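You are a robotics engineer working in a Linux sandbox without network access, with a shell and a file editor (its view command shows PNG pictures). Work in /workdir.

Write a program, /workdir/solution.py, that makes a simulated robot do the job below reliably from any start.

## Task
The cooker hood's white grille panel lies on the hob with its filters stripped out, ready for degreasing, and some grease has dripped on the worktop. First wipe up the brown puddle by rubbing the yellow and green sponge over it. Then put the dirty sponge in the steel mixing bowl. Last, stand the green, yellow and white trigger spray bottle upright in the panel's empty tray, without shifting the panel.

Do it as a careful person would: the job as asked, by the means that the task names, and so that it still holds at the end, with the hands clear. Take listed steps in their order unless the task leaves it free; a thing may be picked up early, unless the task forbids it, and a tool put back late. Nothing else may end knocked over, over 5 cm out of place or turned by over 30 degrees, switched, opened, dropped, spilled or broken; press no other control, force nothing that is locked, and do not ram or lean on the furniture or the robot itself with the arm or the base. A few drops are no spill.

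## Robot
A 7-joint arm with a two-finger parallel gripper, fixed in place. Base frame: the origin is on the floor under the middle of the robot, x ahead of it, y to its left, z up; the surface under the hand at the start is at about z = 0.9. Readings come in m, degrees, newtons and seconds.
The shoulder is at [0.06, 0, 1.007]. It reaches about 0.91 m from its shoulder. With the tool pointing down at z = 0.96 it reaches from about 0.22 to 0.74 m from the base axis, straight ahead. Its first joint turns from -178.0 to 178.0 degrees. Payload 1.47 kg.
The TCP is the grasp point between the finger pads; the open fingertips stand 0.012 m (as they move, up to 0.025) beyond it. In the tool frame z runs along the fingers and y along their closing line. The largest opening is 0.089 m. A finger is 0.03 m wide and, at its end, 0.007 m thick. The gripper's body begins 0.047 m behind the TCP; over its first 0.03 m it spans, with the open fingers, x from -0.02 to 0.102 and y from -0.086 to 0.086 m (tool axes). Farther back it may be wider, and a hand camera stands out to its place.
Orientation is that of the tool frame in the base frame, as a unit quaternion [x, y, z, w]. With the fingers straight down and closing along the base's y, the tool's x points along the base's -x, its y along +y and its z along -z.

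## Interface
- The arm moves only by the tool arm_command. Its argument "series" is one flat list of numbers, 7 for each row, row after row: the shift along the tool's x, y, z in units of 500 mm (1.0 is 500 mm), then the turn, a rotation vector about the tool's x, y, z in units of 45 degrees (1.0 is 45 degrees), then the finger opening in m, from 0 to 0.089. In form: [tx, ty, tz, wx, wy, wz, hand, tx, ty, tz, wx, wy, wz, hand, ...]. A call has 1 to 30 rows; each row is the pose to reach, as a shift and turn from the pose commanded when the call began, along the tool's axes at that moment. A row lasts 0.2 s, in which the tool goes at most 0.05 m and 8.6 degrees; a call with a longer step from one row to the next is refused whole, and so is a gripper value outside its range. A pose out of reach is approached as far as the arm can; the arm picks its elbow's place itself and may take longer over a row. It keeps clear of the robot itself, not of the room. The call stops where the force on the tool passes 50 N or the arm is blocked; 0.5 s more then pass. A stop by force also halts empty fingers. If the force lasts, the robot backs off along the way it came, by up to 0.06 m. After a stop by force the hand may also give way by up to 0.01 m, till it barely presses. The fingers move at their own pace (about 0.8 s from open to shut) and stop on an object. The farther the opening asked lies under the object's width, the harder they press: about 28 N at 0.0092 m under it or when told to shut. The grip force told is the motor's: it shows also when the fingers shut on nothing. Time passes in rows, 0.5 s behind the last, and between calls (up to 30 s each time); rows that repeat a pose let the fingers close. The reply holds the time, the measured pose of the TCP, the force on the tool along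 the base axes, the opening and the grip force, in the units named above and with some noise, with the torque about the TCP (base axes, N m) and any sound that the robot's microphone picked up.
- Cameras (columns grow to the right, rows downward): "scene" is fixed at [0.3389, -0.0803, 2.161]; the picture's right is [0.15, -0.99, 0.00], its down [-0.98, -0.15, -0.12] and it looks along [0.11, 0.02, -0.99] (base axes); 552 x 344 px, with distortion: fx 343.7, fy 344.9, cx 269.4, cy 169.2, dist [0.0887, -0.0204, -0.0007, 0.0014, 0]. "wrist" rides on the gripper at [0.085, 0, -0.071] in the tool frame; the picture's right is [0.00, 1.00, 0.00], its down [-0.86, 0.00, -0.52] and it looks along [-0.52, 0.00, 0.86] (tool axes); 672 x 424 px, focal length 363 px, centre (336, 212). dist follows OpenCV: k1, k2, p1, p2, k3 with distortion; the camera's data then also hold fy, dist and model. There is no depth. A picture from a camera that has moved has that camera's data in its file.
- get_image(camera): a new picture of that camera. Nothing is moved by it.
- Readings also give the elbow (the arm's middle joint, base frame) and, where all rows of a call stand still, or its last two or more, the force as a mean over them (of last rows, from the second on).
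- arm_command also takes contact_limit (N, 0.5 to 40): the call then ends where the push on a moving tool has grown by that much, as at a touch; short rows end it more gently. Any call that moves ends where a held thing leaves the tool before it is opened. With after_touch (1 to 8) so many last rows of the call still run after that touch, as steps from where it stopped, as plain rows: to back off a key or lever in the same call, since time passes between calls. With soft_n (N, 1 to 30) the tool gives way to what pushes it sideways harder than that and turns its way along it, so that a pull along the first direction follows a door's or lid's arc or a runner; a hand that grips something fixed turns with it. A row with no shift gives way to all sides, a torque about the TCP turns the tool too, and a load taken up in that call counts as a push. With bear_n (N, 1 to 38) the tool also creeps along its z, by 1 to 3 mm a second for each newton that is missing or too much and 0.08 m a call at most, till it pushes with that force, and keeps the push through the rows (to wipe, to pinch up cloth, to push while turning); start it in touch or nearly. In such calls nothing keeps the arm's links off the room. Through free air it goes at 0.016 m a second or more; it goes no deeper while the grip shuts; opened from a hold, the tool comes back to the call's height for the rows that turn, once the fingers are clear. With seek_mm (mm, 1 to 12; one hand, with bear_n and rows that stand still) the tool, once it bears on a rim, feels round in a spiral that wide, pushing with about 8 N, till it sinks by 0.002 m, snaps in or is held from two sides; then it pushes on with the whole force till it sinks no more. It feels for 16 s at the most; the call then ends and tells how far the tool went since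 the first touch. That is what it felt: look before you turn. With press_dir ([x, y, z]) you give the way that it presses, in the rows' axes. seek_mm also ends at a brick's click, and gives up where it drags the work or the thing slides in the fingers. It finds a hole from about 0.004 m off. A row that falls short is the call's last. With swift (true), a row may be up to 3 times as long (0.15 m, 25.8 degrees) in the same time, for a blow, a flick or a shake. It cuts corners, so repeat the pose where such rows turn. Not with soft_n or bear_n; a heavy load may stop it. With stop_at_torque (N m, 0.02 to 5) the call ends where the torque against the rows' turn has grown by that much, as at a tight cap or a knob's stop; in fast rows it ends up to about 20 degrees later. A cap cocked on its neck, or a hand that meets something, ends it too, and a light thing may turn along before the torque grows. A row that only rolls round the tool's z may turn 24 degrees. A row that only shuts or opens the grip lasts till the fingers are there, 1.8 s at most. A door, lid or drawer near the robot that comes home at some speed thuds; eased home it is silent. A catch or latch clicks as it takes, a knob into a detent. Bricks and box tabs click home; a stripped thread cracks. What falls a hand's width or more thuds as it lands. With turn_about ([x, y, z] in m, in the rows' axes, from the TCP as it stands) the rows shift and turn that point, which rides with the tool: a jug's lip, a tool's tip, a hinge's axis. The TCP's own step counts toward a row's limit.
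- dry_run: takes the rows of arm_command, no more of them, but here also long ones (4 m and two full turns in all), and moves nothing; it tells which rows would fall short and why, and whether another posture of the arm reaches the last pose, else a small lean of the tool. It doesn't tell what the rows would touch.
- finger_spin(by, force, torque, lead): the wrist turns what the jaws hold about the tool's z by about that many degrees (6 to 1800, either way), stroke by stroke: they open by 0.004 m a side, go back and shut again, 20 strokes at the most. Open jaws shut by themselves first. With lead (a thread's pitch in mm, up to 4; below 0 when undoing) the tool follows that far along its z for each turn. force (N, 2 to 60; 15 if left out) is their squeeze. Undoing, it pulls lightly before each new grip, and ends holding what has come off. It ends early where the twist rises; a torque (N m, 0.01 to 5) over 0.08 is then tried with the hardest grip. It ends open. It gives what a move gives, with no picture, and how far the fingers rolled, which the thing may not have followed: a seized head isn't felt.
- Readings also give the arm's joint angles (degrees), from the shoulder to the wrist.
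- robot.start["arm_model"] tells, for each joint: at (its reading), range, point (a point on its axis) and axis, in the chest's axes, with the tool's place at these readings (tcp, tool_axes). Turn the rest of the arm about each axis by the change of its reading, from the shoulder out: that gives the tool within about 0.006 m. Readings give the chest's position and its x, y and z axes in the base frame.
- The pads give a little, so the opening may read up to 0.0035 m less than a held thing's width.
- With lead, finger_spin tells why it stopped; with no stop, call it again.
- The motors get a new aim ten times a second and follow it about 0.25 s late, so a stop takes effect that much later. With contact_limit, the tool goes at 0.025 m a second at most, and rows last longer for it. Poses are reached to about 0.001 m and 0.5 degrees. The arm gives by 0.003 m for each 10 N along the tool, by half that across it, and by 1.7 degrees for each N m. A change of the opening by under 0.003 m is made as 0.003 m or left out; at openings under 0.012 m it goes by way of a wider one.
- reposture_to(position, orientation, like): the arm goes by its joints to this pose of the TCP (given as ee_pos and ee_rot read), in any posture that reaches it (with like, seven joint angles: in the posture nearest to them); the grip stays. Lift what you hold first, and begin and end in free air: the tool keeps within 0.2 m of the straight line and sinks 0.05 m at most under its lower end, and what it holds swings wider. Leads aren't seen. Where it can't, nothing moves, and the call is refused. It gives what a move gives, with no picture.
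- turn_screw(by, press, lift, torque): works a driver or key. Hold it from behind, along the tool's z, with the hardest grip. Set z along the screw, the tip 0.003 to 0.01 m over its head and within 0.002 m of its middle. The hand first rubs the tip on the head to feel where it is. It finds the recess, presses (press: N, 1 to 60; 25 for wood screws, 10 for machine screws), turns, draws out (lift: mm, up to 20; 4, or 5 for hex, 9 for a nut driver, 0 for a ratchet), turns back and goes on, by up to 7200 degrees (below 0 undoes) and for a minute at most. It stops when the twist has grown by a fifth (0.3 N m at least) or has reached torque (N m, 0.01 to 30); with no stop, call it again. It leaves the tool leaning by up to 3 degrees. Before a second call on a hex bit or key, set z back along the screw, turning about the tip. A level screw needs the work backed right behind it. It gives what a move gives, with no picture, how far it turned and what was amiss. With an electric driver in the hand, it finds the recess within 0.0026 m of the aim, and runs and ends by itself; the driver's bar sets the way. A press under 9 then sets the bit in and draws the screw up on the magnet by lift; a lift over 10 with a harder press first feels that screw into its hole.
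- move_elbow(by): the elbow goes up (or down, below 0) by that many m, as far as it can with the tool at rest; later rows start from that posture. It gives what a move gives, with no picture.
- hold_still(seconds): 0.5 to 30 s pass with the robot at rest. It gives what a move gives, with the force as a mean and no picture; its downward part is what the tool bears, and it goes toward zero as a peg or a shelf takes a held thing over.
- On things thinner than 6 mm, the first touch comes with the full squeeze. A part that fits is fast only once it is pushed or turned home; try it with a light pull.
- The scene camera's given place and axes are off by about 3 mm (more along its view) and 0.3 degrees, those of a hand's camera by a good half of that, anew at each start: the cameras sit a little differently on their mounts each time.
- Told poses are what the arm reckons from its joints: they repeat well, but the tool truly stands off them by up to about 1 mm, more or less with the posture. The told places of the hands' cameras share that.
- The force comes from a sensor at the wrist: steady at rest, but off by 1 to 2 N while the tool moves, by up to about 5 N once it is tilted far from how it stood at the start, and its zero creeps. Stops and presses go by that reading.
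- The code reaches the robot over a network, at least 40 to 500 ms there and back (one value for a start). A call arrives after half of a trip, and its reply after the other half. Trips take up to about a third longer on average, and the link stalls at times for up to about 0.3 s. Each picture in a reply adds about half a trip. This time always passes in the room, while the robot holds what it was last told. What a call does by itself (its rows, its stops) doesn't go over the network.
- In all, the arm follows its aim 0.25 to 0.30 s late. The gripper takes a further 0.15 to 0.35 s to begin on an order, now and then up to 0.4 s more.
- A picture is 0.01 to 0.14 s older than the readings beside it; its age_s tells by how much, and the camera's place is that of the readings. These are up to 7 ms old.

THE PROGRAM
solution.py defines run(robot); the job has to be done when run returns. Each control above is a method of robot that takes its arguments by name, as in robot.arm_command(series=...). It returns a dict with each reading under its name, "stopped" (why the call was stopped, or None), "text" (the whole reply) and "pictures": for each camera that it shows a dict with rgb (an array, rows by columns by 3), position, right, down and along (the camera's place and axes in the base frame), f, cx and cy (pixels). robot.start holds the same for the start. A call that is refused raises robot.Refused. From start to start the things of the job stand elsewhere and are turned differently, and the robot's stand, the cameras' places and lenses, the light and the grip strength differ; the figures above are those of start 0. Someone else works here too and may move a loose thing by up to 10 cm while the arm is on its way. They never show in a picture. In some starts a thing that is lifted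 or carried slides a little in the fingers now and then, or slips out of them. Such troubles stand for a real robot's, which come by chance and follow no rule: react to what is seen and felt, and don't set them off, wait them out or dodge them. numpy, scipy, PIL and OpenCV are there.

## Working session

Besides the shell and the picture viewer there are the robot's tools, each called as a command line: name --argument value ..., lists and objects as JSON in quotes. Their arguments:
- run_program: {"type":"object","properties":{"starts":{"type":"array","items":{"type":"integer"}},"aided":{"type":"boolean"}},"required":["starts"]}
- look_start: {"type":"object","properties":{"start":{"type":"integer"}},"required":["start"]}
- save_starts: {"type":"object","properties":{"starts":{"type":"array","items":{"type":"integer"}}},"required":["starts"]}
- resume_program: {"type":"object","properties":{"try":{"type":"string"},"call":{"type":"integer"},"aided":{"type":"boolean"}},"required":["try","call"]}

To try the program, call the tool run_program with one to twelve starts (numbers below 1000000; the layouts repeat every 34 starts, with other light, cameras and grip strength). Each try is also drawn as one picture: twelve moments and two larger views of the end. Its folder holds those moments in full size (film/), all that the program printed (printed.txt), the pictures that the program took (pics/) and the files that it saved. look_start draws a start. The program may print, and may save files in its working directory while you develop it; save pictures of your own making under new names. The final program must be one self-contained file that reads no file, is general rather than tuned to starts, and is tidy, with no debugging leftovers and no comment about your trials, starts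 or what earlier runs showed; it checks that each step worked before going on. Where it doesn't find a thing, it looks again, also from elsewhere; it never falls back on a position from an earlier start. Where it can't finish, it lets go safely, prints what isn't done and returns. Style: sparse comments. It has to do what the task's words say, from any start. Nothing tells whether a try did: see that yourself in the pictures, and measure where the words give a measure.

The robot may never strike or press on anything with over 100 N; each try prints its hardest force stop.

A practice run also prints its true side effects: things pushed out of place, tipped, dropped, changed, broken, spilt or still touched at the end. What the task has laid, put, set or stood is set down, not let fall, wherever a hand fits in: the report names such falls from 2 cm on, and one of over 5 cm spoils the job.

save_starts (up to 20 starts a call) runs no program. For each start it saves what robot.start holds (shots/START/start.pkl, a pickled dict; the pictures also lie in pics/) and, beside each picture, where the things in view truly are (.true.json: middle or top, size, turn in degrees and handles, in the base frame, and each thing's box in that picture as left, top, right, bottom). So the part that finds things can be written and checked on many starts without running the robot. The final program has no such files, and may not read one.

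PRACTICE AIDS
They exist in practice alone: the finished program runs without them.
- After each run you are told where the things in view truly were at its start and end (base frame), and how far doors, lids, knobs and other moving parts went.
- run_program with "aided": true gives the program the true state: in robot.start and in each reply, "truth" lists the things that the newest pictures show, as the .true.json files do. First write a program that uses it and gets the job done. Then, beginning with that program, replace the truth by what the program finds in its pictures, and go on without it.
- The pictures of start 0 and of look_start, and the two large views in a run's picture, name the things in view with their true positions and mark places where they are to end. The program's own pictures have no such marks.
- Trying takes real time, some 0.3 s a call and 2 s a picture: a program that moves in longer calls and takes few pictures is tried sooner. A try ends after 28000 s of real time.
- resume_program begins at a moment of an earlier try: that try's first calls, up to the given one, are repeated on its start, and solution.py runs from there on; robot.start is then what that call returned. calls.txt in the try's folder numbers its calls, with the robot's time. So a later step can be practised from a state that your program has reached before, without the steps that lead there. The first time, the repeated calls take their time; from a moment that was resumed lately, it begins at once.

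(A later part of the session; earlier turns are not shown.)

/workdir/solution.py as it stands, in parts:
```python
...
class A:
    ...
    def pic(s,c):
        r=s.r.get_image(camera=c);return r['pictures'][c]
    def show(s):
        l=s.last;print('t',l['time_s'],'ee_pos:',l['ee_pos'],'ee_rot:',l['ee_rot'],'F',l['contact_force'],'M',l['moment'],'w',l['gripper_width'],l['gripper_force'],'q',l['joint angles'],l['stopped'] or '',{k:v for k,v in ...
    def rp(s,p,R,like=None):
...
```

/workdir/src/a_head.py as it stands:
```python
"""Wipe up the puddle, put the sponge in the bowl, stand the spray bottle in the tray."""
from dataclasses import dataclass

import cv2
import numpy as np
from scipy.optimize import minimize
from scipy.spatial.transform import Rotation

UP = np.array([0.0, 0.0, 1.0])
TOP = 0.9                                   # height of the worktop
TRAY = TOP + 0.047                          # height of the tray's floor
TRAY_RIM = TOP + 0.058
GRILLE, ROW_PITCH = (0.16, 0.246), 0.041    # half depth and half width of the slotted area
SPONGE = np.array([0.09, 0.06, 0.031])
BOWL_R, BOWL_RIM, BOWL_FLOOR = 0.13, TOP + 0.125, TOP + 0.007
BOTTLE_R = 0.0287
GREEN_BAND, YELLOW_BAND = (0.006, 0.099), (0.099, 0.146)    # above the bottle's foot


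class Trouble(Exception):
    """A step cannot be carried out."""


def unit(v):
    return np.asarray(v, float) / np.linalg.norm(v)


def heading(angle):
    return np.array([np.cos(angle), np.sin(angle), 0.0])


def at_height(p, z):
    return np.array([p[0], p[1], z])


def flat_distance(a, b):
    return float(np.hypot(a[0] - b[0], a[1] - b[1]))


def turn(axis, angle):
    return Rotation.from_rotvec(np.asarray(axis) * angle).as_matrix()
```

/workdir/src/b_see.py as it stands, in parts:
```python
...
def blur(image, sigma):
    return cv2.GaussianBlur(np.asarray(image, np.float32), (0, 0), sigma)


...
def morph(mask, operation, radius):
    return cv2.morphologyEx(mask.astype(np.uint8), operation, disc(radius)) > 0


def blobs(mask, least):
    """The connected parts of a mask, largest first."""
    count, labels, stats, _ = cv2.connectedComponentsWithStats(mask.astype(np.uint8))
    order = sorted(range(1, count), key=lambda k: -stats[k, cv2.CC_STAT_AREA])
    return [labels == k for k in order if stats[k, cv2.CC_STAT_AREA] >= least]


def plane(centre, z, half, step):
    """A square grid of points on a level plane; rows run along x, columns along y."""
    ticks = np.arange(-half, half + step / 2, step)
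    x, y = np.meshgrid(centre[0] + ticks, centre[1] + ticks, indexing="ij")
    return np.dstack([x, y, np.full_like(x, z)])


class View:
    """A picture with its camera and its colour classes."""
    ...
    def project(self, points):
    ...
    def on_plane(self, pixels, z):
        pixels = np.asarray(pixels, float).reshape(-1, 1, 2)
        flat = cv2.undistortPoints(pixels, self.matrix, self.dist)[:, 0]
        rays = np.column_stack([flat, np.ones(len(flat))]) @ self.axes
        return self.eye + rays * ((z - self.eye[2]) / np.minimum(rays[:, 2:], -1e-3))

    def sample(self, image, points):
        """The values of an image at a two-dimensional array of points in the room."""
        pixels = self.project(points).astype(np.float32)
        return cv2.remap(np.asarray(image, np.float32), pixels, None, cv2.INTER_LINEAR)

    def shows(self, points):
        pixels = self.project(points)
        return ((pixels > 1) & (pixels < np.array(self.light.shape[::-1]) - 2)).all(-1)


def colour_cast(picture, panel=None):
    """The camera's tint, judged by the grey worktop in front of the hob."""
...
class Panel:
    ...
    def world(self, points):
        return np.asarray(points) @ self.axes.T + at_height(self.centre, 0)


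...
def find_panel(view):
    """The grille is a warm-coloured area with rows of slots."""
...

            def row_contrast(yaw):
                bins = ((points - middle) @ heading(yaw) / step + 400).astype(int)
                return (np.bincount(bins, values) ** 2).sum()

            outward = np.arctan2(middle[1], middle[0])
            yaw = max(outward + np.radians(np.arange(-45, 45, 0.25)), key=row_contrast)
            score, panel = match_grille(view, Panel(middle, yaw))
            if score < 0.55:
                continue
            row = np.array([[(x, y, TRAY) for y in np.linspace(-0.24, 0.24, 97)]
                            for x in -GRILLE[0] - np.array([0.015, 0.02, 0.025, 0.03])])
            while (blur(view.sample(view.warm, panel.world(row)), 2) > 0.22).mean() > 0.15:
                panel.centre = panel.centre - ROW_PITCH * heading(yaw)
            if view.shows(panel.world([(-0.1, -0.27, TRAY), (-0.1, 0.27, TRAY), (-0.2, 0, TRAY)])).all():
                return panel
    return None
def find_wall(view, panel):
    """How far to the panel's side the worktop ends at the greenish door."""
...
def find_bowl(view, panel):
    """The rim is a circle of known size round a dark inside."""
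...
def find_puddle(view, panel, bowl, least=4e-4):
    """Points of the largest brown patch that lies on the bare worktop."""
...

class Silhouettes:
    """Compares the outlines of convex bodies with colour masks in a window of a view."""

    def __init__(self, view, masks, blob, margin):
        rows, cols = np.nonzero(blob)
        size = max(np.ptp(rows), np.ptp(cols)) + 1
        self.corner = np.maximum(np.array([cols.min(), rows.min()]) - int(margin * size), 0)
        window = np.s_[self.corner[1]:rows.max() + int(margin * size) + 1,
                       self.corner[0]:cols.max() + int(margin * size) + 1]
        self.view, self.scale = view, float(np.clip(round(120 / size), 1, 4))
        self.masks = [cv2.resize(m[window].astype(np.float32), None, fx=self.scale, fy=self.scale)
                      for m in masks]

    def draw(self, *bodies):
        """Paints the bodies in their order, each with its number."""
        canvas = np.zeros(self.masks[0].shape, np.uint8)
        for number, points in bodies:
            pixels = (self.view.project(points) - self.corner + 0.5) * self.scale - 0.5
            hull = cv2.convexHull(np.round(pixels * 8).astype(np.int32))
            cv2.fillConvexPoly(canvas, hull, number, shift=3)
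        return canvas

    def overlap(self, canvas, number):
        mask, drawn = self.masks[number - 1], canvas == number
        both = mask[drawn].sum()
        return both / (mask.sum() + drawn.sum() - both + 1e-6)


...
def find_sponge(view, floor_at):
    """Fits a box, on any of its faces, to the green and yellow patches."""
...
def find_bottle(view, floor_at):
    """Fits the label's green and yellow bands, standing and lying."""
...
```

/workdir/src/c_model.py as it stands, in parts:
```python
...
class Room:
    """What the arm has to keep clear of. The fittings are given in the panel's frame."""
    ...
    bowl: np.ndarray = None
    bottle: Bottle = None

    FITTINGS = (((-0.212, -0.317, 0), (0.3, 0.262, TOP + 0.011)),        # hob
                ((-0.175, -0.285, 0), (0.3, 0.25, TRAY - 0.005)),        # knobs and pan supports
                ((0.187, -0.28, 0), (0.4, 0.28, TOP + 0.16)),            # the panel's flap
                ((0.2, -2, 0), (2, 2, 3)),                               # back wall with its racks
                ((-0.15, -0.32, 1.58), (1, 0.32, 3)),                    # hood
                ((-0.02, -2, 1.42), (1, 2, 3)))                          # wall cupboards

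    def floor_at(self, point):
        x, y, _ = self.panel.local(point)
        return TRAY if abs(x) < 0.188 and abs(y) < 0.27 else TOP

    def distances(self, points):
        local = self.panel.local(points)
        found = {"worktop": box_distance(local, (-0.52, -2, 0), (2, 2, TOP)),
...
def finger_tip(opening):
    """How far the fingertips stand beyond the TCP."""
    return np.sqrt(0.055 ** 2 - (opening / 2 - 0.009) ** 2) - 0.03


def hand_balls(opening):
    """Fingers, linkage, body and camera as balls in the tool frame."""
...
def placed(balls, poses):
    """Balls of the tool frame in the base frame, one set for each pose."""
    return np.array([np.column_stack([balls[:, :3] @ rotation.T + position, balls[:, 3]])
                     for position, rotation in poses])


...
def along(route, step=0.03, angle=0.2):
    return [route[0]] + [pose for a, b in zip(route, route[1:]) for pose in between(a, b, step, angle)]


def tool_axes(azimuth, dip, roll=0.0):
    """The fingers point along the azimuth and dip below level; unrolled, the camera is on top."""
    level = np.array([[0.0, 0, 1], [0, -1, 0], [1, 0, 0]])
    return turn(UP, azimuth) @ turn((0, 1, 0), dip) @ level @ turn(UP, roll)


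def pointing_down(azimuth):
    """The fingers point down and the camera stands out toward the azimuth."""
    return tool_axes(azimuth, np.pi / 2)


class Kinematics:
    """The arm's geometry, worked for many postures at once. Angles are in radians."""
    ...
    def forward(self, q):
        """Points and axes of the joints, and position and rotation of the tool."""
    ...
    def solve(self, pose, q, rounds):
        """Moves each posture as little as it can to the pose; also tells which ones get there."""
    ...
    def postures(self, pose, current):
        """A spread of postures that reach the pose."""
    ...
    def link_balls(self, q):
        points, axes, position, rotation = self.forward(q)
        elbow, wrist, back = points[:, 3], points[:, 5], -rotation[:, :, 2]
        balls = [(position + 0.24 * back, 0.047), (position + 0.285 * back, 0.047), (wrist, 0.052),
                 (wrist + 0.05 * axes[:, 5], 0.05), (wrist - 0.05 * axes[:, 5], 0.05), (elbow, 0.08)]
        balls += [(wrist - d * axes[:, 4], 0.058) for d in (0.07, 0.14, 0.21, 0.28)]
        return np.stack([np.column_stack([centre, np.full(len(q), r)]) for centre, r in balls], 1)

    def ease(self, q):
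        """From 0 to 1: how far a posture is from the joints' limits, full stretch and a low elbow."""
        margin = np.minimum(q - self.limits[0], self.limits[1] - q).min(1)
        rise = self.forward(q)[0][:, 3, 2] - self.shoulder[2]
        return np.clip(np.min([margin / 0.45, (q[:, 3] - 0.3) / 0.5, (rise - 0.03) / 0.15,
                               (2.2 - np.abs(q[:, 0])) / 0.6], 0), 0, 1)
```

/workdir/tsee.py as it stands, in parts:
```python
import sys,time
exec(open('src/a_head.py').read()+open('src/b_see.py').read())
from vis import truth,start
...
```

View /tmp/m.png

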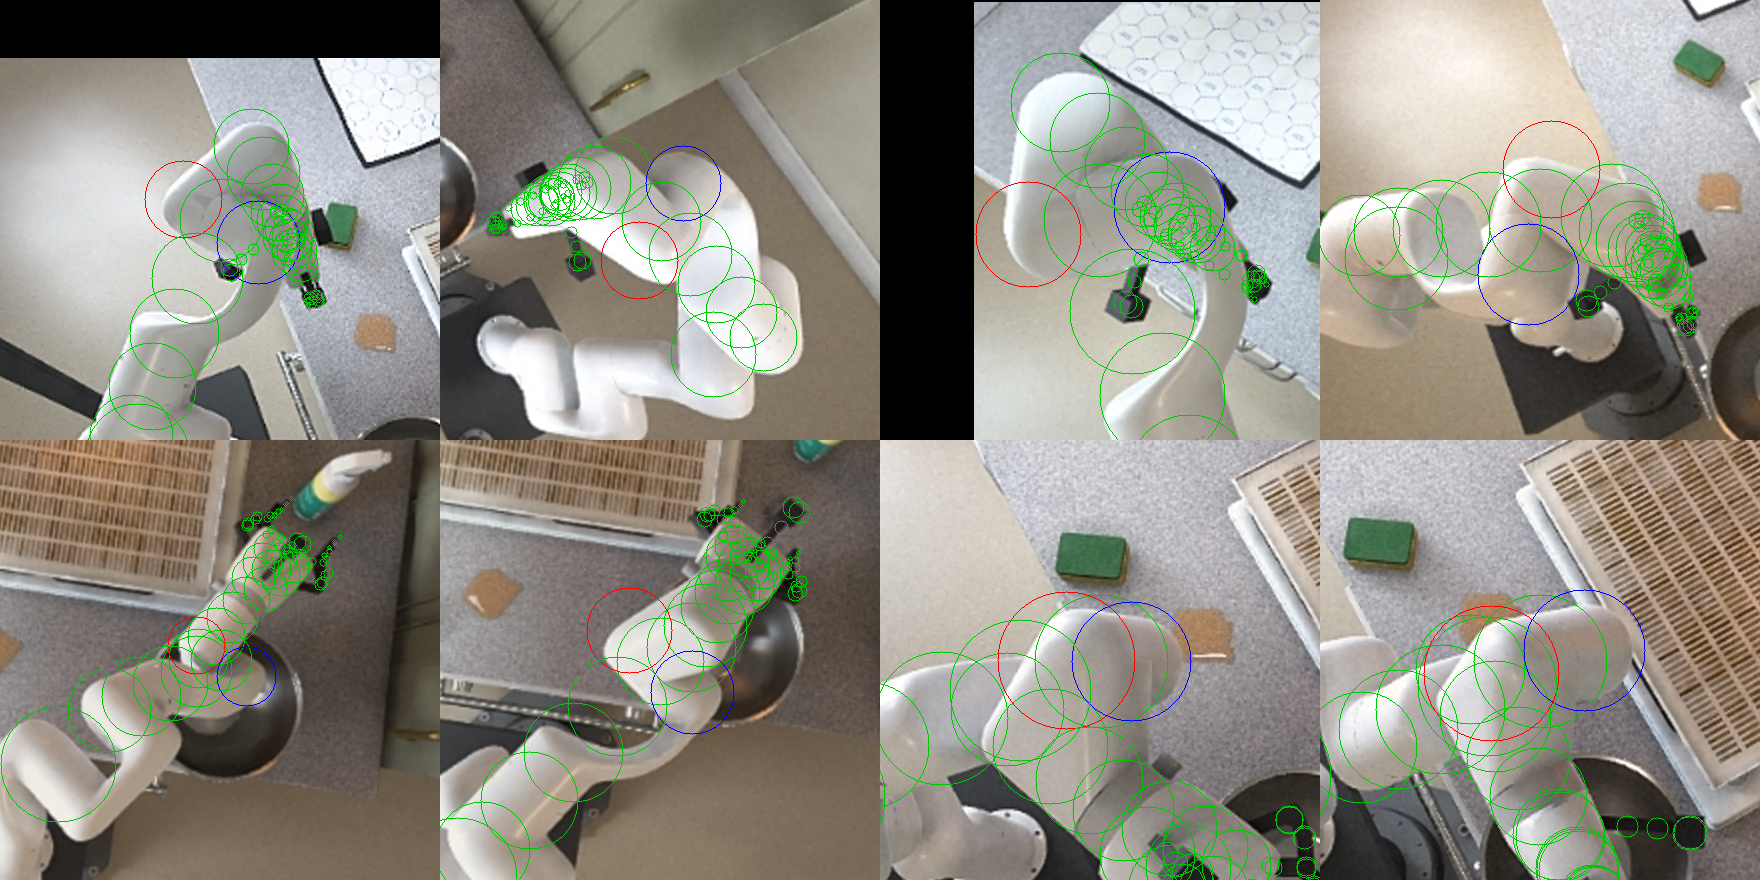

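```bash
cd /workdir; python3 - <<'E'
s=open('src/b_see.py').read()
s=s.replace("            if score < 0.55:","            if score < 0.66:")
open('src/b_see.py','w').write(s)
s=open('src/c_model.py').read()
s=s.replace('''(wrist - 0.05 * axes[:, 5], 0.05), (elbow, 0.08)]
        balls += [(wrist - d * axes[:, 4], 0.058) for d in (0.07, 0.14, 0.21, 0.28)]
''','''(wrist - 0.055 * axes[:, 5], 0.05), (elbow, 0.09)]
        balls += [(wrist - back * axes[:, 4] - aside * axes[:, 5], r) for back, aside, r in
                  ((0.06, 0.07, 0.042), (0.12, 0.05, 0.042), (0.17, 0.01, 0.055), (0.23, 0, 0.058), (0.29, 0, 0.06))]
''')
s=s.replace('''        rise = self.forward(q)[0][:, 3, 2] - self.shoulder[2]
        return np.clip(np.min([margin / 0.45, (q[:, 3] - 0.3) / 0.5, (rise - 0.03) / 0.15,
                               (2.2 - np.abs(q[:, 0])) / 0.6], 0), 0, 1)
''','''        rise = self.forward(q)[0][:, 3, 2] - self.shoulder[2]
        return np.clip(np.min([margin / 0.45, (q[:, 3] - 0.35) / 0.5, (2.85 - q[:, 3]) / 0.3,
                               (rise - 0.03) / 0.15, (2.2 - np.abs(q[:, 0])) / 0.6], 0), 0, 1)
''').replace("how far a posture is from the joints' limits, full stretch and a low elbow","how far a posture is from the joints' limits, a straight, folded or low elbow")
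s=s.replace('''                ((-0.02, -2, 1.42), (1, 2, 3)))                          # wall cupboards''','''                ((-0.05, -2, 1.42), (1, -0.3, 3)),                       # wall cupboards
                ((-0.05, 0.3, 1.42), (1, 2, 3)))''')
open('src/c_model.py','w').write(s)
s=open('src/a_head.py').read()
s=s.replace("BOTTLE_R = 0.0287","OPEN = 0.089\nBOTTLE_R = 0.0287").replace("from dataclasses import dataclass","from dataclasses import dataclass, replace\nfrom itertools import product")
open('src/a_head.py','w').write(s)
E
cat > src/d_move.py <<'E'
# ---------------------------------------------------------------- moving

def shifted(pose, shift):
    return pose[0] + shift, pose[1]


def raised(pose, z):
    return at_height(pose[0], z), pose[1]


class Arm:
    def __init__(self, robot):
        self.robot, self.state = robot, robot.start
        self.kinematics = Kinematics(robot.start)
        self.opening = OPEN
        self.load = np.zeros((0, 4))        # the held thing, as balls in the tool frame

    @property
    def pose(self):
        return np.array(self.state["ee_pos"]), Rotation.from_quat(self.state["ee_rot"]).as_matrix()

    @property
    def joints(self):
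        return np.radians(self.state["joint angles"])

    def follow(self, *route, step=0.04, **options):
        """Moves along straight legs; tells whether the tool got through them unstopped."""
        poses = along([self.pose, *route], step, min(0.14, step * 4))[1:]
        for first in range(0, len(poses), 29):
            position, rotation = self.pose
            rows = [[*(rotation.T @ (p - position) / 0.5),
                     *(Rotation.from_matrix(rotation.T @ r).as_rotvec() / (np.pi / 4)), self.opening]
                    for p, r in poses[first:first + 29]]
            if first + 29 >= len(poses) and not options:
                rows.append(rows[-1])
            self.state = self.robot.arm_command(series=[float(v) for row in rows for v in row], **options)
            if self.state["stopped"]:
                return False
        return True

    def grip(self, opening):
        self.opening = opening
        self.state = self.robot.arm_command(series=[0.0] * 6 + [float(opening)])

    def rest(self):
        self.state = self.robot.hold_still(seconds=0.5)

    def hand_gap(self, route, room, opening=None, ignore=()):
        balls = np.vstack([hand_balls(self.opening if opening is None else opening), self.load])
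        return room.gap(placed(balls, along(route)), ignore)

    def trace(self, route, q, room):
        """Follows a route from each posture. Gives the end postures and a merit, 0 where it fails."""
        merit = np.ones(len(q))
        for pose in along(route, 0.05, 0.25):
            if not merit.any():
                break
            q, reached = self.kinematics.solve(pose, q, 6)
            space = (room.gap(self.kinematics.link_balls(q)) - 0.005) / 0.035
            merit = np.maximum(np.min([merit, space, self.kinematics.ease(q), reached], 0), 0)
        return q, merit

    def merit(self, route, room):
        """How well the best posture follows the route."""
        q = self.kinematics.postures(route[0], self.joints)
        return self.trace(route, q, room)[1].max(initial=0)

    def sweep_is_clear(self, start, end, room, margin):
        count = int(np.abs(end - start).max() / 0.08) + 2
        q = start + (end - start) * np.linspace(0, 1, count)[:, None]
        _, _, position, rotation = self.kinematics.forward(q)
        hand = placed(np.vstack([hand_balls(self.opening), self.load]), zip(position, rotation))
        gaps = np.minimum(room.gap(hand), room.gap(self.kinematics.link_balls(q)))
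        return gaps.min() >= min(margin, gaps[0], gaps[-1]) - 0.002

    def go_to(self, route, room):
        """Brings the tool to the start of a route, in a posture that can follow the rest of it."""
        here, goal = self.pose, route[0]
        wanted = self.merit(route, room)
        if wanted <= 0:
            raise Trouble("a pose is out of reach")
        heights = [max(here[0][2], goal[0][2]) + lift for lift in (0, 0.05, 0.1, 0.16)]
        ends = self.hand_gap([here], room)[0], self.hand_gap([goal], room)[0]
        for way in [[here]] + [[here, raised(here, z), raised(goal, z)] for z in heights]:
            if self.hand_gap(way + [goal], room).min() < min(0.025, *ends) - 0.002:
                continue
            q, passable = self.trace(way + [goal], self.joints[None], room)
            if passable[0] > 0 and self.trace(route, q, room)[1][0] >= 0.6 * wanted:
                return self.follow(*way[1:], goal)
        for lift, drop in sorted(product((0, 0.06, 0.14, 0.22), (0, 0.08, 0.16)), key=sum):
            start, end = shifted(here, lift * UP), shifted(goal, drop * UP)
            if any(self.hand_gap(leg, room).min() < min(0.01, *ends) - 0.002 for leg in ([here, start], [end, goal])):
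                continue
            first, passable = self.trace([here, start], self.joints[None], room)
            if lift and passable[0] <= 0:
                continue
            q = self.kinematics.postures(end, first[0])
            merit = self.trace([end] + route, q, room)[1]
            for k in np.argsort(0.1 * np.abs(q - first).max(1) - merit)[:8]:
                if merit[k] >= 0.5 * wanted and self.sweep_is_clear(first[0], q[k], room, 0.05):
                    if lift and not self.follow(start):
                        return False
                    try:
                        self.state = self.robot.reposture_to(
                            position=end[0].tolist(), orientation=Rotation.from_matrix(end[1]).as_quat().tolist(),
                            like=np.degrees(q[k]).tolist())
                    except self.robot.Refused:
                        continue
                    return not self.state["stopped"] and (not drop or self.follow(goal))
        raise Trouble("there is no free way to a pose")


E
cat > src/e_job.py <<'E'
# ---------------------------------------------------------------- the job

def angle_between(a, b):
    return float(Rotation.from_matrix(a.T @ b).magnitude())


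def box_balls(size, radius=0.008):
    ticks = [np.linspace(radius - s / 2, s / 2 - radius, n) for s, n in zip(size, (4, 3, 2))]
    return np.array([(*point, radius) for point in product(*ticks)])


class Job:
    def __init__(self, robot):
        self.robot, self.arm = robot, Arm(robot)
        self.casts = {camera: colour_cast(picture) for camera, picture in robot.start["pictures"].items()}
        self.room = self.puddle = self.held = None

    # ---- looking

    def look(self, camera):
        return View(self.robot.get_image(camera=camera)["pictures"][camera], self.casts[camera])

    def bearing(self, point):
        offset = point - self.arm.kinematics.shoulder
        return np.arctan2(offset[1], offset[0])

    def survey(self):
        """Finds the panel, the door and the bowl, swinging the raised hand about if they are hidden."""
        pictures = dict(self.robot.start["pictures"])
        for bearing in (0.0, 0.6, -0.5, 0.2, None):
            views = [View(pictures[camera], self.casts[camera]) for camera in ("scene", "wrist")]
            panel = self.room.panel if self.room else find_panel(views[0]) or find_panel(views[1])
            if panel:
                if not self.room:
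                    self.room = Room(panel)
                    self.casts = {camera: colour_cast(pictures[camera], panel) for camera in pictures}
                    views = [View(pictures[camera], self.casts[camera]) for camera in ("scene", "wrist")]
                for view in views:
                    self.note_bowl(view)
                self.room.wall = self.room.wall or find_wall(views[0], panel)
                self.room.bottle = self.room.bottle or find_bottle(views[0], self.room.floor_at)
                seen = [find_puddle(view, panel, self.room.bowl) for view in views] + [self.puddle]
                self.puddle = max((p for p in seen if p is not None), key=len, default=None)
                if self.room.bowl is not None and self.puddle is not None:
                    return
            if bearing is not None:
                self.swing_round(bearing)
                pictures = {camera: self.robot.get_image(camera=camera)["pictures"][camera] for camera in pictures}
        raise Trouble("the panel, the bowl or the puddle was not found")

    def swing_round(self, bearing):
        pose = at_height(0.42 * heading(bearing), 1.25), tool_axes(bearing, 0.9)
        q = self.arm.kinematics.postures(pose, self.arm.joints)
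        like = q[np.argmax(self.arm.kinematics.ease(q) - 0.2 * np.abs(q - self.arm.joints).max(1))]
        self.arm.reposture(pose, like)

    def note_bowl(self, view):
        bowl = find_bowl(view, self.room.panel)
        if bowl is not None:
            self.room.bowl = bowl
        return bowl is not None

    def view_from_above(self, point, distance=0.3):
        """Points the hand's camera at a place and takes a picture."""
        for dip, aside, extra in product((1.0, 0.7, 0.45), (0, 0.5, -0.5), (0, 0.08)):
            rotation = tool_axes(self.bearing(point) + aside, dip)
            sight = rotation @ unit((-0.38, 0, 0.92))
            pose = point - sight * (distance + extra) - rotation @ CAMERA, rotation
            if self.arm.hand_gap([pose], self.room)[0] > 0.03 and self.arm.merit([pose], self.room) > 0.3:
                self.arm.go_to([pose], self.room)
                return self.look("wrist")
        return None

    def search(self, find, hint):
        """Looks for a thing from overhead, then with the hand's camera all over the worktop."""
        found = find(self.look("scene"), self.room.floor_at)
        places = [] if hint is None else [hint]
        places += [self.room.panel.world((x, y, TOP)) for x, y in
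                   ((-0.33, 0.3), (-0.33, -0.05), (-0.1, -0.46), (-0.33, -0.42), (-0.05, 0), (-0.3, 0.55), (0, 0.38))]
        if hint is not None:
            places.sort(key=lambda place: flat_distance(place, hint))
        for place in places:
            if found:
                break
            view = self.view_from_above(place, 0.38)
            found = view and (find(view, self.room.floor_at) or find(self.look("scene"), self.room.floor_at))
        return found

    # ---- the sponge

    def holds_sponge(self):
        state = self.arm.state
        if self.held is not None and state["gripper_force"] < 2.5:
            self.let_go(OPEN)
        return self.held is not None

    def let_go(self, opening):
        self.arm.grip(opening)
        self.held, self.arm.load = None, np.zeros((0, 4))

    def sponge_grasp(self, sponge):
        """A grasp from straight above with room for the hand: hover pose, grasp pose, opening."""
        floor = sponge.centre[2] - sponge.size[2] / 2
        here, options = self.arm.pose[1], []
        in_bowl = self.in_bowl(sponge.centre)
        for spare, flip in product((0.026, 0.014), (0, np.pi)):
            opening = sponge.size[1] + spare
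            rotation = pointing_down(sponge.yaw + flip)
            grasp = at_height(sponge.centre, floor + sponge.size[2] + 0.001), rotation
            route = [shifted(grasp, (0.15 if in_bowl else 0.075) * UP), grasp]
            gap = self.arm.hand_gap(route, self.room, opening, ignore=("worktop",)).min()
            merit = self.arm.merit(route, self.room) if gap > 0.008 else 0
            if merit > 0.25:
                options.append((merit + min(gap, 0.02) * 20 + spare * 10 - 0.1 * angle_between(here, rotation),
                                route, opening))
        return max(options, key=lambda option: option[0])[1:] if options else None

    def in_bowl(self, point):
        return flat_distance(point, self.room.bowl) < BOWL_R - 0.04

    def open_worktop(self, point, margin):
        """Whether the worktop is bare for this far round a point."""
        x, y, _ = self.room.panel.local(point)
        gap = self.room.gap(np.array([[*at_height(point, TOP + 0.005), 0]]), ignore=("worktop",))
        return x > margin - 0.49 and gap > margin and flat_distance(point, self.room.bowl) > BOWL_R + margin

    def drag_sponge(self, sponge):
        """Slides a sponge that is too far off or hemmed in to an open place, with closed fingertips."""
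        room, shoulder = self.room, self.arm.kinematics.shoulder
        top = sponge.centre + UP * sponge.size[2] / 2
        places = [room.panel.world((x, y, top[2])) for x in np.arange(-0.4, -0.25, 0.02)
                  for y in np.arange(-0.5, 0.5, 0.02)]
        places = [p for p in places if self.open_worktop(p, 0.085) and 0.3 < flat_distance(p, shoulder) < 0.61
                  and flat_distance(p, top) > 0.03]
        places.sort(key=lambda p: flat_distance(p, top) + 0.5 * max(0, 0.11 - flat_distance(p, self.puddle.mean(0))))
        body = box_balls(sponge.size)
        for place in places[:40:4]:
            slide = [(p + (0, 0, 0.012 - sponge.size[2] / 2), turn(UP, sponge.yaw)) for p in (top, place)]
            gaps = room.gap(placed(body, along(slide, 0.01)), ignore=("worktop",))
            if gaps.min() < min(gaps[0], 0.005) - 0.003:
                continue
            for dip, aside in product((1.4, 1.15, 0.9, 0.7, 0.5), (0, 0.6, -0.6, 1.3, -1.3, 2.2, -2.2)):
                rotation = tool_axes(self.bearing(top) + aside, dip)
                edge = rotation @ (-0.008, 0, finger_tip(0.004))
                route = [(p - edge, rotation) for p in (top + 0.04 * UP, top - 0.006 * UP, place - 0.006 * UP)]
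                if self.arm.hand_gap(route, room, 0.004).min() > 0.01 and self.arm.merit(route, room) > 0.2:
                    self.arm.grip(0.004)
                    self.arm.go_to(route, room)
                    self.arm.follow(shifted(route[1], -0.008 * UP), step=0.01, contact_limit=4)
                    z = self.arm.pose[0][2]
                    if abs(z - route[1][0][2]) < 0.016:
                        self.arm.follow(raised(route[2], z), step=0.012, bear_n=5, press_dir=(-rotation[2]).tolist())
                    self.arm.follow(shifted(self.arm.pose, 0.06 * UP))
                    return place
        raise Trouble("the sponge lies where the hand cannot take it")

    def pick_sponge(self):
        arm, sponge, hint = self.arm, None, None
        for _ in range(10):
            self.note_bowl(self.look("scene"))
            sponge = sponge or self.search(find_sponge, hint)
            if not sponge:
                raise Trouble("the sponge was not found")
            hint, grasp = sponge.centre, self.sponge_grasp(sponge)
            if grasp:
                arm.opening = grasp[1]
                arm.go_to(grasp[0], self.room)
                view = self.look("wrist")
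            else:
                view = self.view_from_above(sponge.centre, 0.25)
            seen = view and find_sponge(view, self.room.floor_at)
            if not seen or flat_distance(seen.centre, sponge.centre) > 0.025:
                sponge = seen
                continue
            sponge, grasp = None, self.sponge_grasp(seen)
            if not grasp:
                hint = self.drag_sponge(seen)
            elif self.take_sponge(seen, *grasp):
                return
        raise Trouble("the sponge could not be picked up")

    def take_sponge(self, sponge, route, opening):
        arm, (hover, grasp) = self.arm, route
        arm.opening = opening
        near = shifted(grasp, 0.03 * UP)
        arm.go_to([hover, grasp], self.room)
        arm.follow(near)
        if arm.follow(grasp, contact_limit=4):
            arm.grip(0.66 * sponge.size[1])
            arm.follow(near)
            if arm.state["gripper_force"] > 4:
                self.held = sponge.size
                arm.load = box_balls(sponge.size) + (0, 0, 0.003 + sponge.size[2] / 2, 0)
                return True
            arm.follow(grasp, contact_limit=3)
            arm.grip(opening)
        arm.follow(hover)
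        return False

    # ---- wiping

    def grease_left(self):
        """Looks past the held sponge at the puddle's place and gives the points that are still brown."""
        middle, here = self.puddle.mean(0), self.arm.pose
        poses = []
        for azimuth, side in product(np.radians(np.arange(0, 360, 15)), (-1, 1)):
            rotation = pointing_down(azimuth)
            pose = at_height(middle + rotation @ (0.01, 0.16 * side, 0), TOP + 0.19), rotation
            if self.open_worktop(pose[0], 0.06):
                poses.append(pose)
        poses.sort(key=lambda pose: angle_between(here[1], pose[1]) + 2 * flat_distance(here[0], pose[0]))
        pose = next((pose for pose in poses if self.arm.merit([pose], self.room) > 0.5), None)
        if pose is None:
            raise Trouble("the puddle cannot be inspected")
        self.arm.go_to([pose], self.room)
        return find_grease(self.look("wrist"), self.puddle, self.room) if self.holds_sponge() else None

    def rub_plan(self, grease):
        """Lanes over the grease, to and fro, at the turn of the hand that covers most of it."""
        length, width, height = self.held
        z, here, plans = TOP + height + 0.003, self.arm.pose[1], []
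        for azimuth in self.room.panel.yaw + np.radians(np.arange(0, 360, 15)):
            axes, rotation = turn(UP, azimuth), pointing_down(azimuth)
            local = grease @ axes
            low, high = local.min(0), local.max(0)
            inset = min(0.12 * width, (high[1] - low[1]) / 2)
            count = int(np.ceil((high[1] - low[1] - 2 * inset) / (0.36 * width))) + 1
            lanes, covered, travel = [], np.zeros(len(grease), bool), 0
            for y in np.linspace(low[1] + inset, high[1] - inset, count):
                xs = np.arange(low[0] - 0.025, high[0] + 0.03, 0.005)
                poses = [(axes @ (x, y, z), rotation) for x in xs]
                balls = placed(np.vstack([hand_balls(self.arm.opening), self.arm.load]), poses)
                free = np.flatnonzero(self.room.gap(balls, ignore=("worktop",)) > 0.014)
                if len(free) > 3 and np.ptp(free) < len(free):
                    lanes.append((poses[free[0]], poses[free[-1]]))
                    travel += len(free) / len(xs) / count
                    covered |= ((np.abs(local[:, 1] - y) < 0.35 * width) & (local[:, 0] > xs[free[0]] - 0.35 * length)
                                & (local[:, 0] < xs[free[-1]] + 0.35 * length))
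            route = [pose for a, b in lanes for pose in (b, a, b)]
            if route and self.arm.hand_gap(route, self.room, ignore=("worktop",)).min() > 0.01:
                plans.append((5 * covered.mean() + travel - 0.05 * angle_between(here, rotation), route))
        for _, route in sorted(plans, key=lambda plan: -plan[0]):
            if self.arm.merit([shifted(route[0], 0.04 * UP)] + route, self.room) > 0.3:
                return route
        raise Trouble("the puddle cannot be reached")

    def rub(self, grease):
        arm = self.arm
        self.note_bowl(self.look("scene"))
        route = self.rub_plan(grease)
        arm.go_to([shifted(route[0], 0.03 * UP)] + route, self.room)
        if not self.holds_sponge():
            return
        arm.follow(shifted(route[0], -0.01 * UP), step=0.01, contact_limit=3)
        for first in range(1, len(route), 3):
            if not self.holds_sponge() or arm.pose[0][2] > route[0][0][2] + 0.028:
                break
            strokes = [raised(pose, arm.pose[0][2]) for pose in route[first:first + 3]]
            if not arm.follow(*strokes, step=0.016, bear_n=5):
                break
        arm.follow(shifted(arm.pose, 0.04 * UP))

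    def wipe(self):
        grease, rubs = None, 0
        for _ in range(14):
            if not self.holds_sponge():
                self.pick_sponge()
            grease = self.grease_left()
            if grease is None:
                continue
            if not len(grease):
                if rubs:
                    return
                grease = self.puddle
            if rubs == 6:
                break
            self.puddle = np.vstack([self.puddle, grease]) if rubs else grease
            self.rub(grease)
            rubs += 1
        raise Trouble("some grease is left")

    # ---- the bowl

    def bowl_route(self):
        here, routes = self.arm.pose[1], []
        for azimuth in np.radians(np.arange(0, 360, 20)):
            low = at_height(self.room.bowl - 0.018 * heading(azimuth), BOWL_FLOOR + self.held[2]), pointing_down(azimuth)
            routes.append([raised(low, BOWL_RIM + self.held[2] + 0.03), low])
        for route in sorted(routes, key=lambda route: angle_between(here, route[0][1])):
            if self.arm.hand_gap(route, self.room, ignore=("bowl", "worktop")).min() > 0.02 \
                    and self.arm.merit(route, self.room) > 0.5:
                return route
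        raise Trouble("the bowl is out of reach")

    def sponge_is_in_bowl(self):
        view = self.look("wrist")
        self.note_bowl(view)
        grid = plane(self.room.bowl, BOWL_FLOOR + 0.03, 0.09, 0.003)
        inside = np.linalg.norm(grid[..., :2] - self.room.bowl[:2], axis=2) < 0.09
        return view.sample(view.scourer | view.foam, grid)[inside].sum() * 0.003 ** 2 > 0.0012

    def put_sponge_in_bowl(self):
        arm = self.arm
        for _ in range(6):
            if not self.holds_sponge():
                self.pick_sponge()
            self.note_bowl(self.look("scene"))
            aimed, (above, low) = self.room.bowl, self.bowl_route()
            arm.go_to([above, low], self.room)
            if not self.holds_sponge():
                continue
            self.note_bowl(self.look("scene"))
            if flat_distance(aimed, self.room.bowl) > 0.012:
                continue
            arm.follow(shifted(low, -0.008 * UP), contact_limit=2.5)
            if self.holds_sponge() and arm.pose[0][2] > low[0][2] + 0.025:
                arm.follow(above)
                self.grease_left()
                continue
            self.let_go(0.075)
            arm.follow(raised(above, BOWL_RIM + 0.15))
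            if self.sponge_is_in_bowl():
                return
        raise Trouble("the sponge is not in the bowl")

    # ---- the bottle

    def tray_route(self, grasp, foot, room):
        """From a grasp of the standing bottle: up, over to the tray, down and back."""
        hold = grasp[0] - foot
        azimuth = np.arctan2(grasp[1][1, 2], grasp[1][0, 2])
        skew = (azimuth - self.bearing(foot) + np.pi) % (2 * np.pi) - np.pi
        for short, share in product((0, 0.04, 0.08), (0.5, 1, 0)):
            spot = room.panel.centre - short * heading(self.bearing(room.panel.centre))
            swing = turn(UP, self.bearing(spot) + share * skew - azimuth)
            stood = spot + swing @ hold, swing @ grasp[1]
            high = TRAY_RIM + 0.035 + hold[2]
            back = shifted(stood, 0.02 * UP - 0.1 * unit(at_height(stood[1][:, 2], 0)))
            yield [raised(grasp, high), raised(stood, high), stood, back]

    def bottle_grasp(self, bottle):
        """The side grasp with the most room: route from a look to the tray, and the opening."""
        room, options = replace(self.room, bottle=bottle), []
        for aside, dip, opening in product(np.radians(np.arange(-70, 71, 10)), np.radians((14, 20, 26, 32)), (OPEN, 0.077)):
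            azimuth = self.bearing(bottle.foot) + aside
            grasp = bottle.foot + 0.142 * UP - 0.008 * heading(azimuth), tool_axes(azimuth, dip)
            route = [shifted(grasp, 0.05 * UP - 0.12 * heading(azimuth)),
                     shifted(grasp, 0.01 * UP - 0.05 * heading(azimuth)), grasp]
            gap = self.arm.hand_gap(route, room, opening, ignore=("bottle", "head")).min()
            if gap > 0.004:
                options.append((min(gap, 0.025) / 0.025 + 15 * (opening - OPEN) - 0.2 * abs(aside) - 0.8 * dip,
                                route, opening))
        best = None
        for score, route, opening in sorted(options, key=lambda option: -option[0]):
            if best and score + 0.7 < best[0]:
                break
            if self.arm.merit(route, room) <= 0:
                continue
            for onward in self.tray_route(route[-1], bottle.foot, room):
                merit = self.arm.merit(route + onward, replace(room, bottle=None))
                if merit > 0 and (not best or score + min(merit, 0.7) > best[0]):
                    best = score + min(merit, 0.7), route + onward, opening
                if merit > 0.4:
                    break
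        if not best:
            raise Trouble("the bottle stands where the hand cannot take it")
        return best[1:]

    def bottle_is_in_tray(self, bottle):
        x, y, _ = self.room.panel.local(bottle.foot)
        return bottle.upright and bottle.foot[2] > TOP + 0.03 and abs(x) < 0.14 and abs(y) < 0.22

    def see_bottle(self):
        view = self.look("wrist")
        self.room.wall = find_wall(view, self.room.panel) or self.room.wall
        return find_bottle(view, self.room.floor_at)

    def carry_bottle(self, route, opening):
        arm, (_, near, grasp, lifted, over, stood, back) = self.arm, route
        if not arm.follow(near, grasp, contact_limit=3):
            arm.follow(near, route[0])
            return None
        arm.grip(0.04)
        if 0.048 < arm.state["gripper_width"] < 0.064:
            if arm.follow(lifted, over, step=0.02):
                arm.follow(shifted(stood, -0.006 * UP), step=0.01, contact_limit=3)
        else:
            back = route[0]
        arm.grip(OPEN)
        arm.follow(back, step=0.02)
        return self.see_bottle()

    def stand_bottle_in_tray(self):
        arm, room, bottle = self.arm, self.room, None
        hint = room.bottle.foot if room.bottle else room.panel.world((-0.1, -0.46, TOP))
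        for _ in range(10):
            self.note_bowl(self.look("scene"))
            bottle = room.bottle = bottle or self.search(find_bottle, hint)
            if not bottle:
                raise Trouble("the bottle was not found")
            hint = bottle.foot
            if self.bottle_is_in_tray(bottle):
                return
            if not bottle.upright:
                raise Trouble("the bottle lies")
            route, opening = self.bottle_grasp(bottle)
            arm.opening = opening
            arm.go_to(route, replace(room, bottle=bottle))
            seen = self.see_bottle()
            if seen and seen.upright and flat_distance(seen.foot, bottle.foot) < 0.02:
                shift = seen.foot - bottle.foot
                route[:4] = [shifted(pose, shift) for pose in route[:4]]
                seen = self.carry_bottle(route, opening)
            bottle = seen
        raise Trouble("the bottle does not stand in the tray")


def run(robot):
    job = Job(robot)
    job.survey()
    job.wipe()
    job.put_sponge_in_bowl()
    job.stand_bottle_in_tray()
E
python3 - <<'E'
s=open('src/d_move.py').read()
s=s.replace('''                        self.state = self.robot.reposture_to(
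                            position=end[0].tolist(), orientation=Rotation.from_matrix(end[1]).as_quat().tolist(),
                            like=np.degrees(q[k]).tolist())
                    except self.robot.Refused:
                        continue
                    return not self.state["stopped"] and (not drop or self.follow(goal))
''','''                        return self.reposture(end, q[k]) and (not drop or self.follow(goal))
                    except self.robot.Refused:
                        continue
''').replace('''    def grip(self''','''    def reposture(self, pose, like):
        self.state = self.robot.reposture_to(
            position=pose[0].tolist(), orientation=Rotation.from_matrix(pose[1]).as_quat().tolist(),
            like=np.degrees(like).tolist())
        return not self.state["stopped"]

    def grip(self''')
open('src/d_move.py','w').write(s)
s=open('src/a_head.py').read()
s=s.replace("OPEN = 0.089\n","OPEN = 0.089\nCAMERA = np.array([0.085, 0, -0.071])       # in the tool frame\n")
open('src/a_head.py','w').write(s)
s=open('src/b_see.py').read()
s=s.replace('''class Silhouettes:''','''def find_grease(view, puddle, room):
    """The brown points at and round the puddle's place, or None where too little of it shows."""
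    step = 0.002
    grid = plane(puddle.mean(0), TOP, 0.12, step)
    place = np.zeros(grid.shape[:2], bool)
    place[tuple(np.clip(np.round((puddle - grid[0, 0])[:, :2] / step), 0, len(grid) - 1).astype(int).T)] = True
    place = morph(place, cv2.MORPH_CLOSE, 3)
    sponge = morph(morph(view.scourer | view.foam, cv2.MORPH_OPEN, 3), cv2.MORPH_DILATE, 8)
    at_rim = view.on_plane(view.project(grid), BOWL_RIM).reshape(grid.shape)
    seen = (morph(view.shows(grid), cv2.MORPH_ERODE, 2) & (view.sample(sponge, grid) == 0)
            & (np.linalg.norm(at_rim[..., :2] - room.bowl[:2], axis=2) > BOWL_R + 0.005)
            & (room.panel.local(grid)[..., 0] < -0.22))
    if seen[place].mean() < 0.8:
        return None
    warm = blur(view.sample(view.warm, grid), 1)
    near = morph(place, cv2.MORPH_DILATE, 20) & seen
    brown = near & (warm > np.median(warm[near & ~place]) + 0.14)
    return grid[np.any(blobs(brown, 6) + [np.zeros_like(brown)], 0)]


class Silhouettes:''')
open('src/b_see.py','w').write(s)
E
cat > src/z_debug.py <<'E'


import time as _time, traceback as _tb
_run = run
class _Spy:
    def __init__(s, r):
        s.r = r; s.start = r.start; s.Refused = r.Refused; s.t = _time.process_time(); s.n = 0
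    def __getattr__(s, name):
        f = getattr(s.r, name)
        def g(**kw):
            dt = _time.process_time() - s.t; s.n += 1
            who = '>'.join(x.name for x in _tb.extract_stack()[:-1] if x.name not in ('run', '_run', '<module>', 'follow', 'look'))[-70:]
            try: l = f(**kw)
            except s.Refused as e:
                s.log.append(f'{s.n} REFUSED {name} {e}'); raise
            o = {k: v for k, v in kw.items() if k not in ('series', 'position', 'orientation', 'like', 'press_dir')}
            if 'ee_pos' in l:
                x = {k: v for k, v in l.items() if k not in s.start and k not in ('truth', 'pictures', 'mean force') and 'allow' not in k and 'stopped' not in k}
                s.log.append(f"{s.n} t{l['time_s']} c{dt:.1f} {name[:5]} {who.split('>')[-1]} n{len(kw.get('series', [])) // 7} {o or ''} p{np.round(l['ee_pos'], 3).tolist()} F{l['contact_force']} w{l['gripper_width']} g{l['gripper_force']} q{np.round(l['joint angles']).astype(int).tolist()} {(l['stopped'] or '')[:110]} {x or ''}".replace(', ', ','))
            else: s.log.append(f"{s.n} c{dt:.1f} img {kw.get('camera')} {who.split('>')[-1]}")
            s.t = _time.process_time()
            return l
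        return g
def _wrap(name):
    f = globals()[name]
    def g(*a, **k):
        r = f(*a, **k)
        with np.printoptions(precision=3, suppress=True):
            _Spy.log.append(f'      {name} -> ' + (f'{len(r)} pts' if isinstance(r, np.ndarray) and r.ndim == 2 else str(r).replace('array', '').replace('np.float64', '').replace('np.float32', '')))
        return r
    globals()[name] = g
for _n in [k for k in list(globals()) if k.startswith('find_')]: _wrap(_n)
def run(robot):
    _Spy.log = []
    try: _run(_Spy(robot))
    except Exception:
        _Spy.log.append(_tb.format_exc()); print('EXC', _tb.format_exc()[-200:])
    open('log.txt', 'w').write('\n'.join(_Spy.log) + '\n')
E
cat > build.sh <<'E'
#!/bin/bash
cd /workdir; cat src/a_head.py src/b_see.py src/c_model.py src/d_move.py src/e_job.py > core.py
cp core.py solution.py; if [ "$1" != final ]; then cat src/z_debug.py >> solution.py; fi
if [ -n "$2" ]; then cat $2 >> solution.py; fi
python3 -c "import solution"
E
chmod +x build.sh; ./build.sh
```

```text
(no output)
```

run_program --starts '[0]'

```text
start 0: the program ran to its end; ended at 92 s after 42 calls; force stops 0; side effects: none; picture: runs/009_start0/film.png
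truly, at the start (base frame, m): sponge middle [0.338, 0.284, 0.916]; steel mixing bowl middle [0.391, -0.308, 0.962], turned -108.0 degrees; degreaser spray bottle middle [0.786, -0.45, 1.019], turned 101.0 degrees; grille panel tray top [0.76, 0.0, 0.947], turned -90.0 degrees
truly, at the end (base frame, m): sponge middle [0.404, -0.292, 0.928]; steel mixing bowl middle [0.391, -0.308, 0.962], turned -108.0 degrees; degreaser spray bottle middle [0.751, -0.002, 1.067], turned 132.0 degrees; spray trigger middle [0.767, -0.02, 1.153], turned to -0.0 degrees (shut 0.0, open 20.0); small burner cap middle [0.685, -0.078, 0.924], turned -90.0 degrees; hood grille panel middle [0.782, 0.0, 0.998], turned -90.0 degrees; large burner cap middle [0.685, 0.135, 0.924], turned -90.0 degrees; right pan support middle [0.798, -0.083, 0.925], turned -90.0 degrees; left pan support middle [0.8, 0.134, 0.925], turned -90.0 degrees; front right knob middle [0.693, -0.262, 0.92], turned to 0.0 degrees (shut 0.0, open 170.0); medium burner cap middle [0.91, -0.078, 0.924], turned -90.0 degrees; medium burner cap middle [0.91, 0.135, 0.924], turned -90.0 degrees; back left knob middle [0.771, -0.262, 0.92], turned to 0.0 degrees (shut 0.0, open 170.0); back right knob middle [0.849, -0.262, 0.92], turned to 0.0 degrees (shut 0.0, open 170.0); right slide bolt middle [0.989, 0.244, 1.038], slid to 0.0 (shut 0.0, open 0.012); left slide bolt middle [0.989, -0.244, 1.038], slid to 0.0 (shut 0.0, open 0.012)
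truly, parts that move: oven mode dial turns from 0 (shut) to 270 (open) degrees: 0 at the start, 0 to 0 on the way, 0 at the end; top drawer unit drawer slides from 0 (shut) to 475 (open) mm: 0 at the start, 0 to 0 on the way, 0 at the end; oven temperature dial turns from 0 (shut) to 260 (open) degrees: 0 at the start, 0 to 0 on the way, 0 at the end; oven door turns from 0 (shut) to 88 (open) degrees: -0 at the start, -0 to -0 on the way, -0 at the end; front left knob turns from 0 (shut) to 170 (open) degrees: 0 at the start, 0 to 0 on the way, 0 at the end; front right knob turns from 0 (shut) to 170 (open) degrees: 0 at the start, 0 to 0 on the way, 0 at the end; back left knob turns from 0 (shut) to 170 (open) degrees: 0 at the start, 0 to 0 on the way, 0 at the end; back right knob turns from 0 (shut) to 170 (open) degrees: 0 at the start, 0 to 0 on the way, 0 at the end
```

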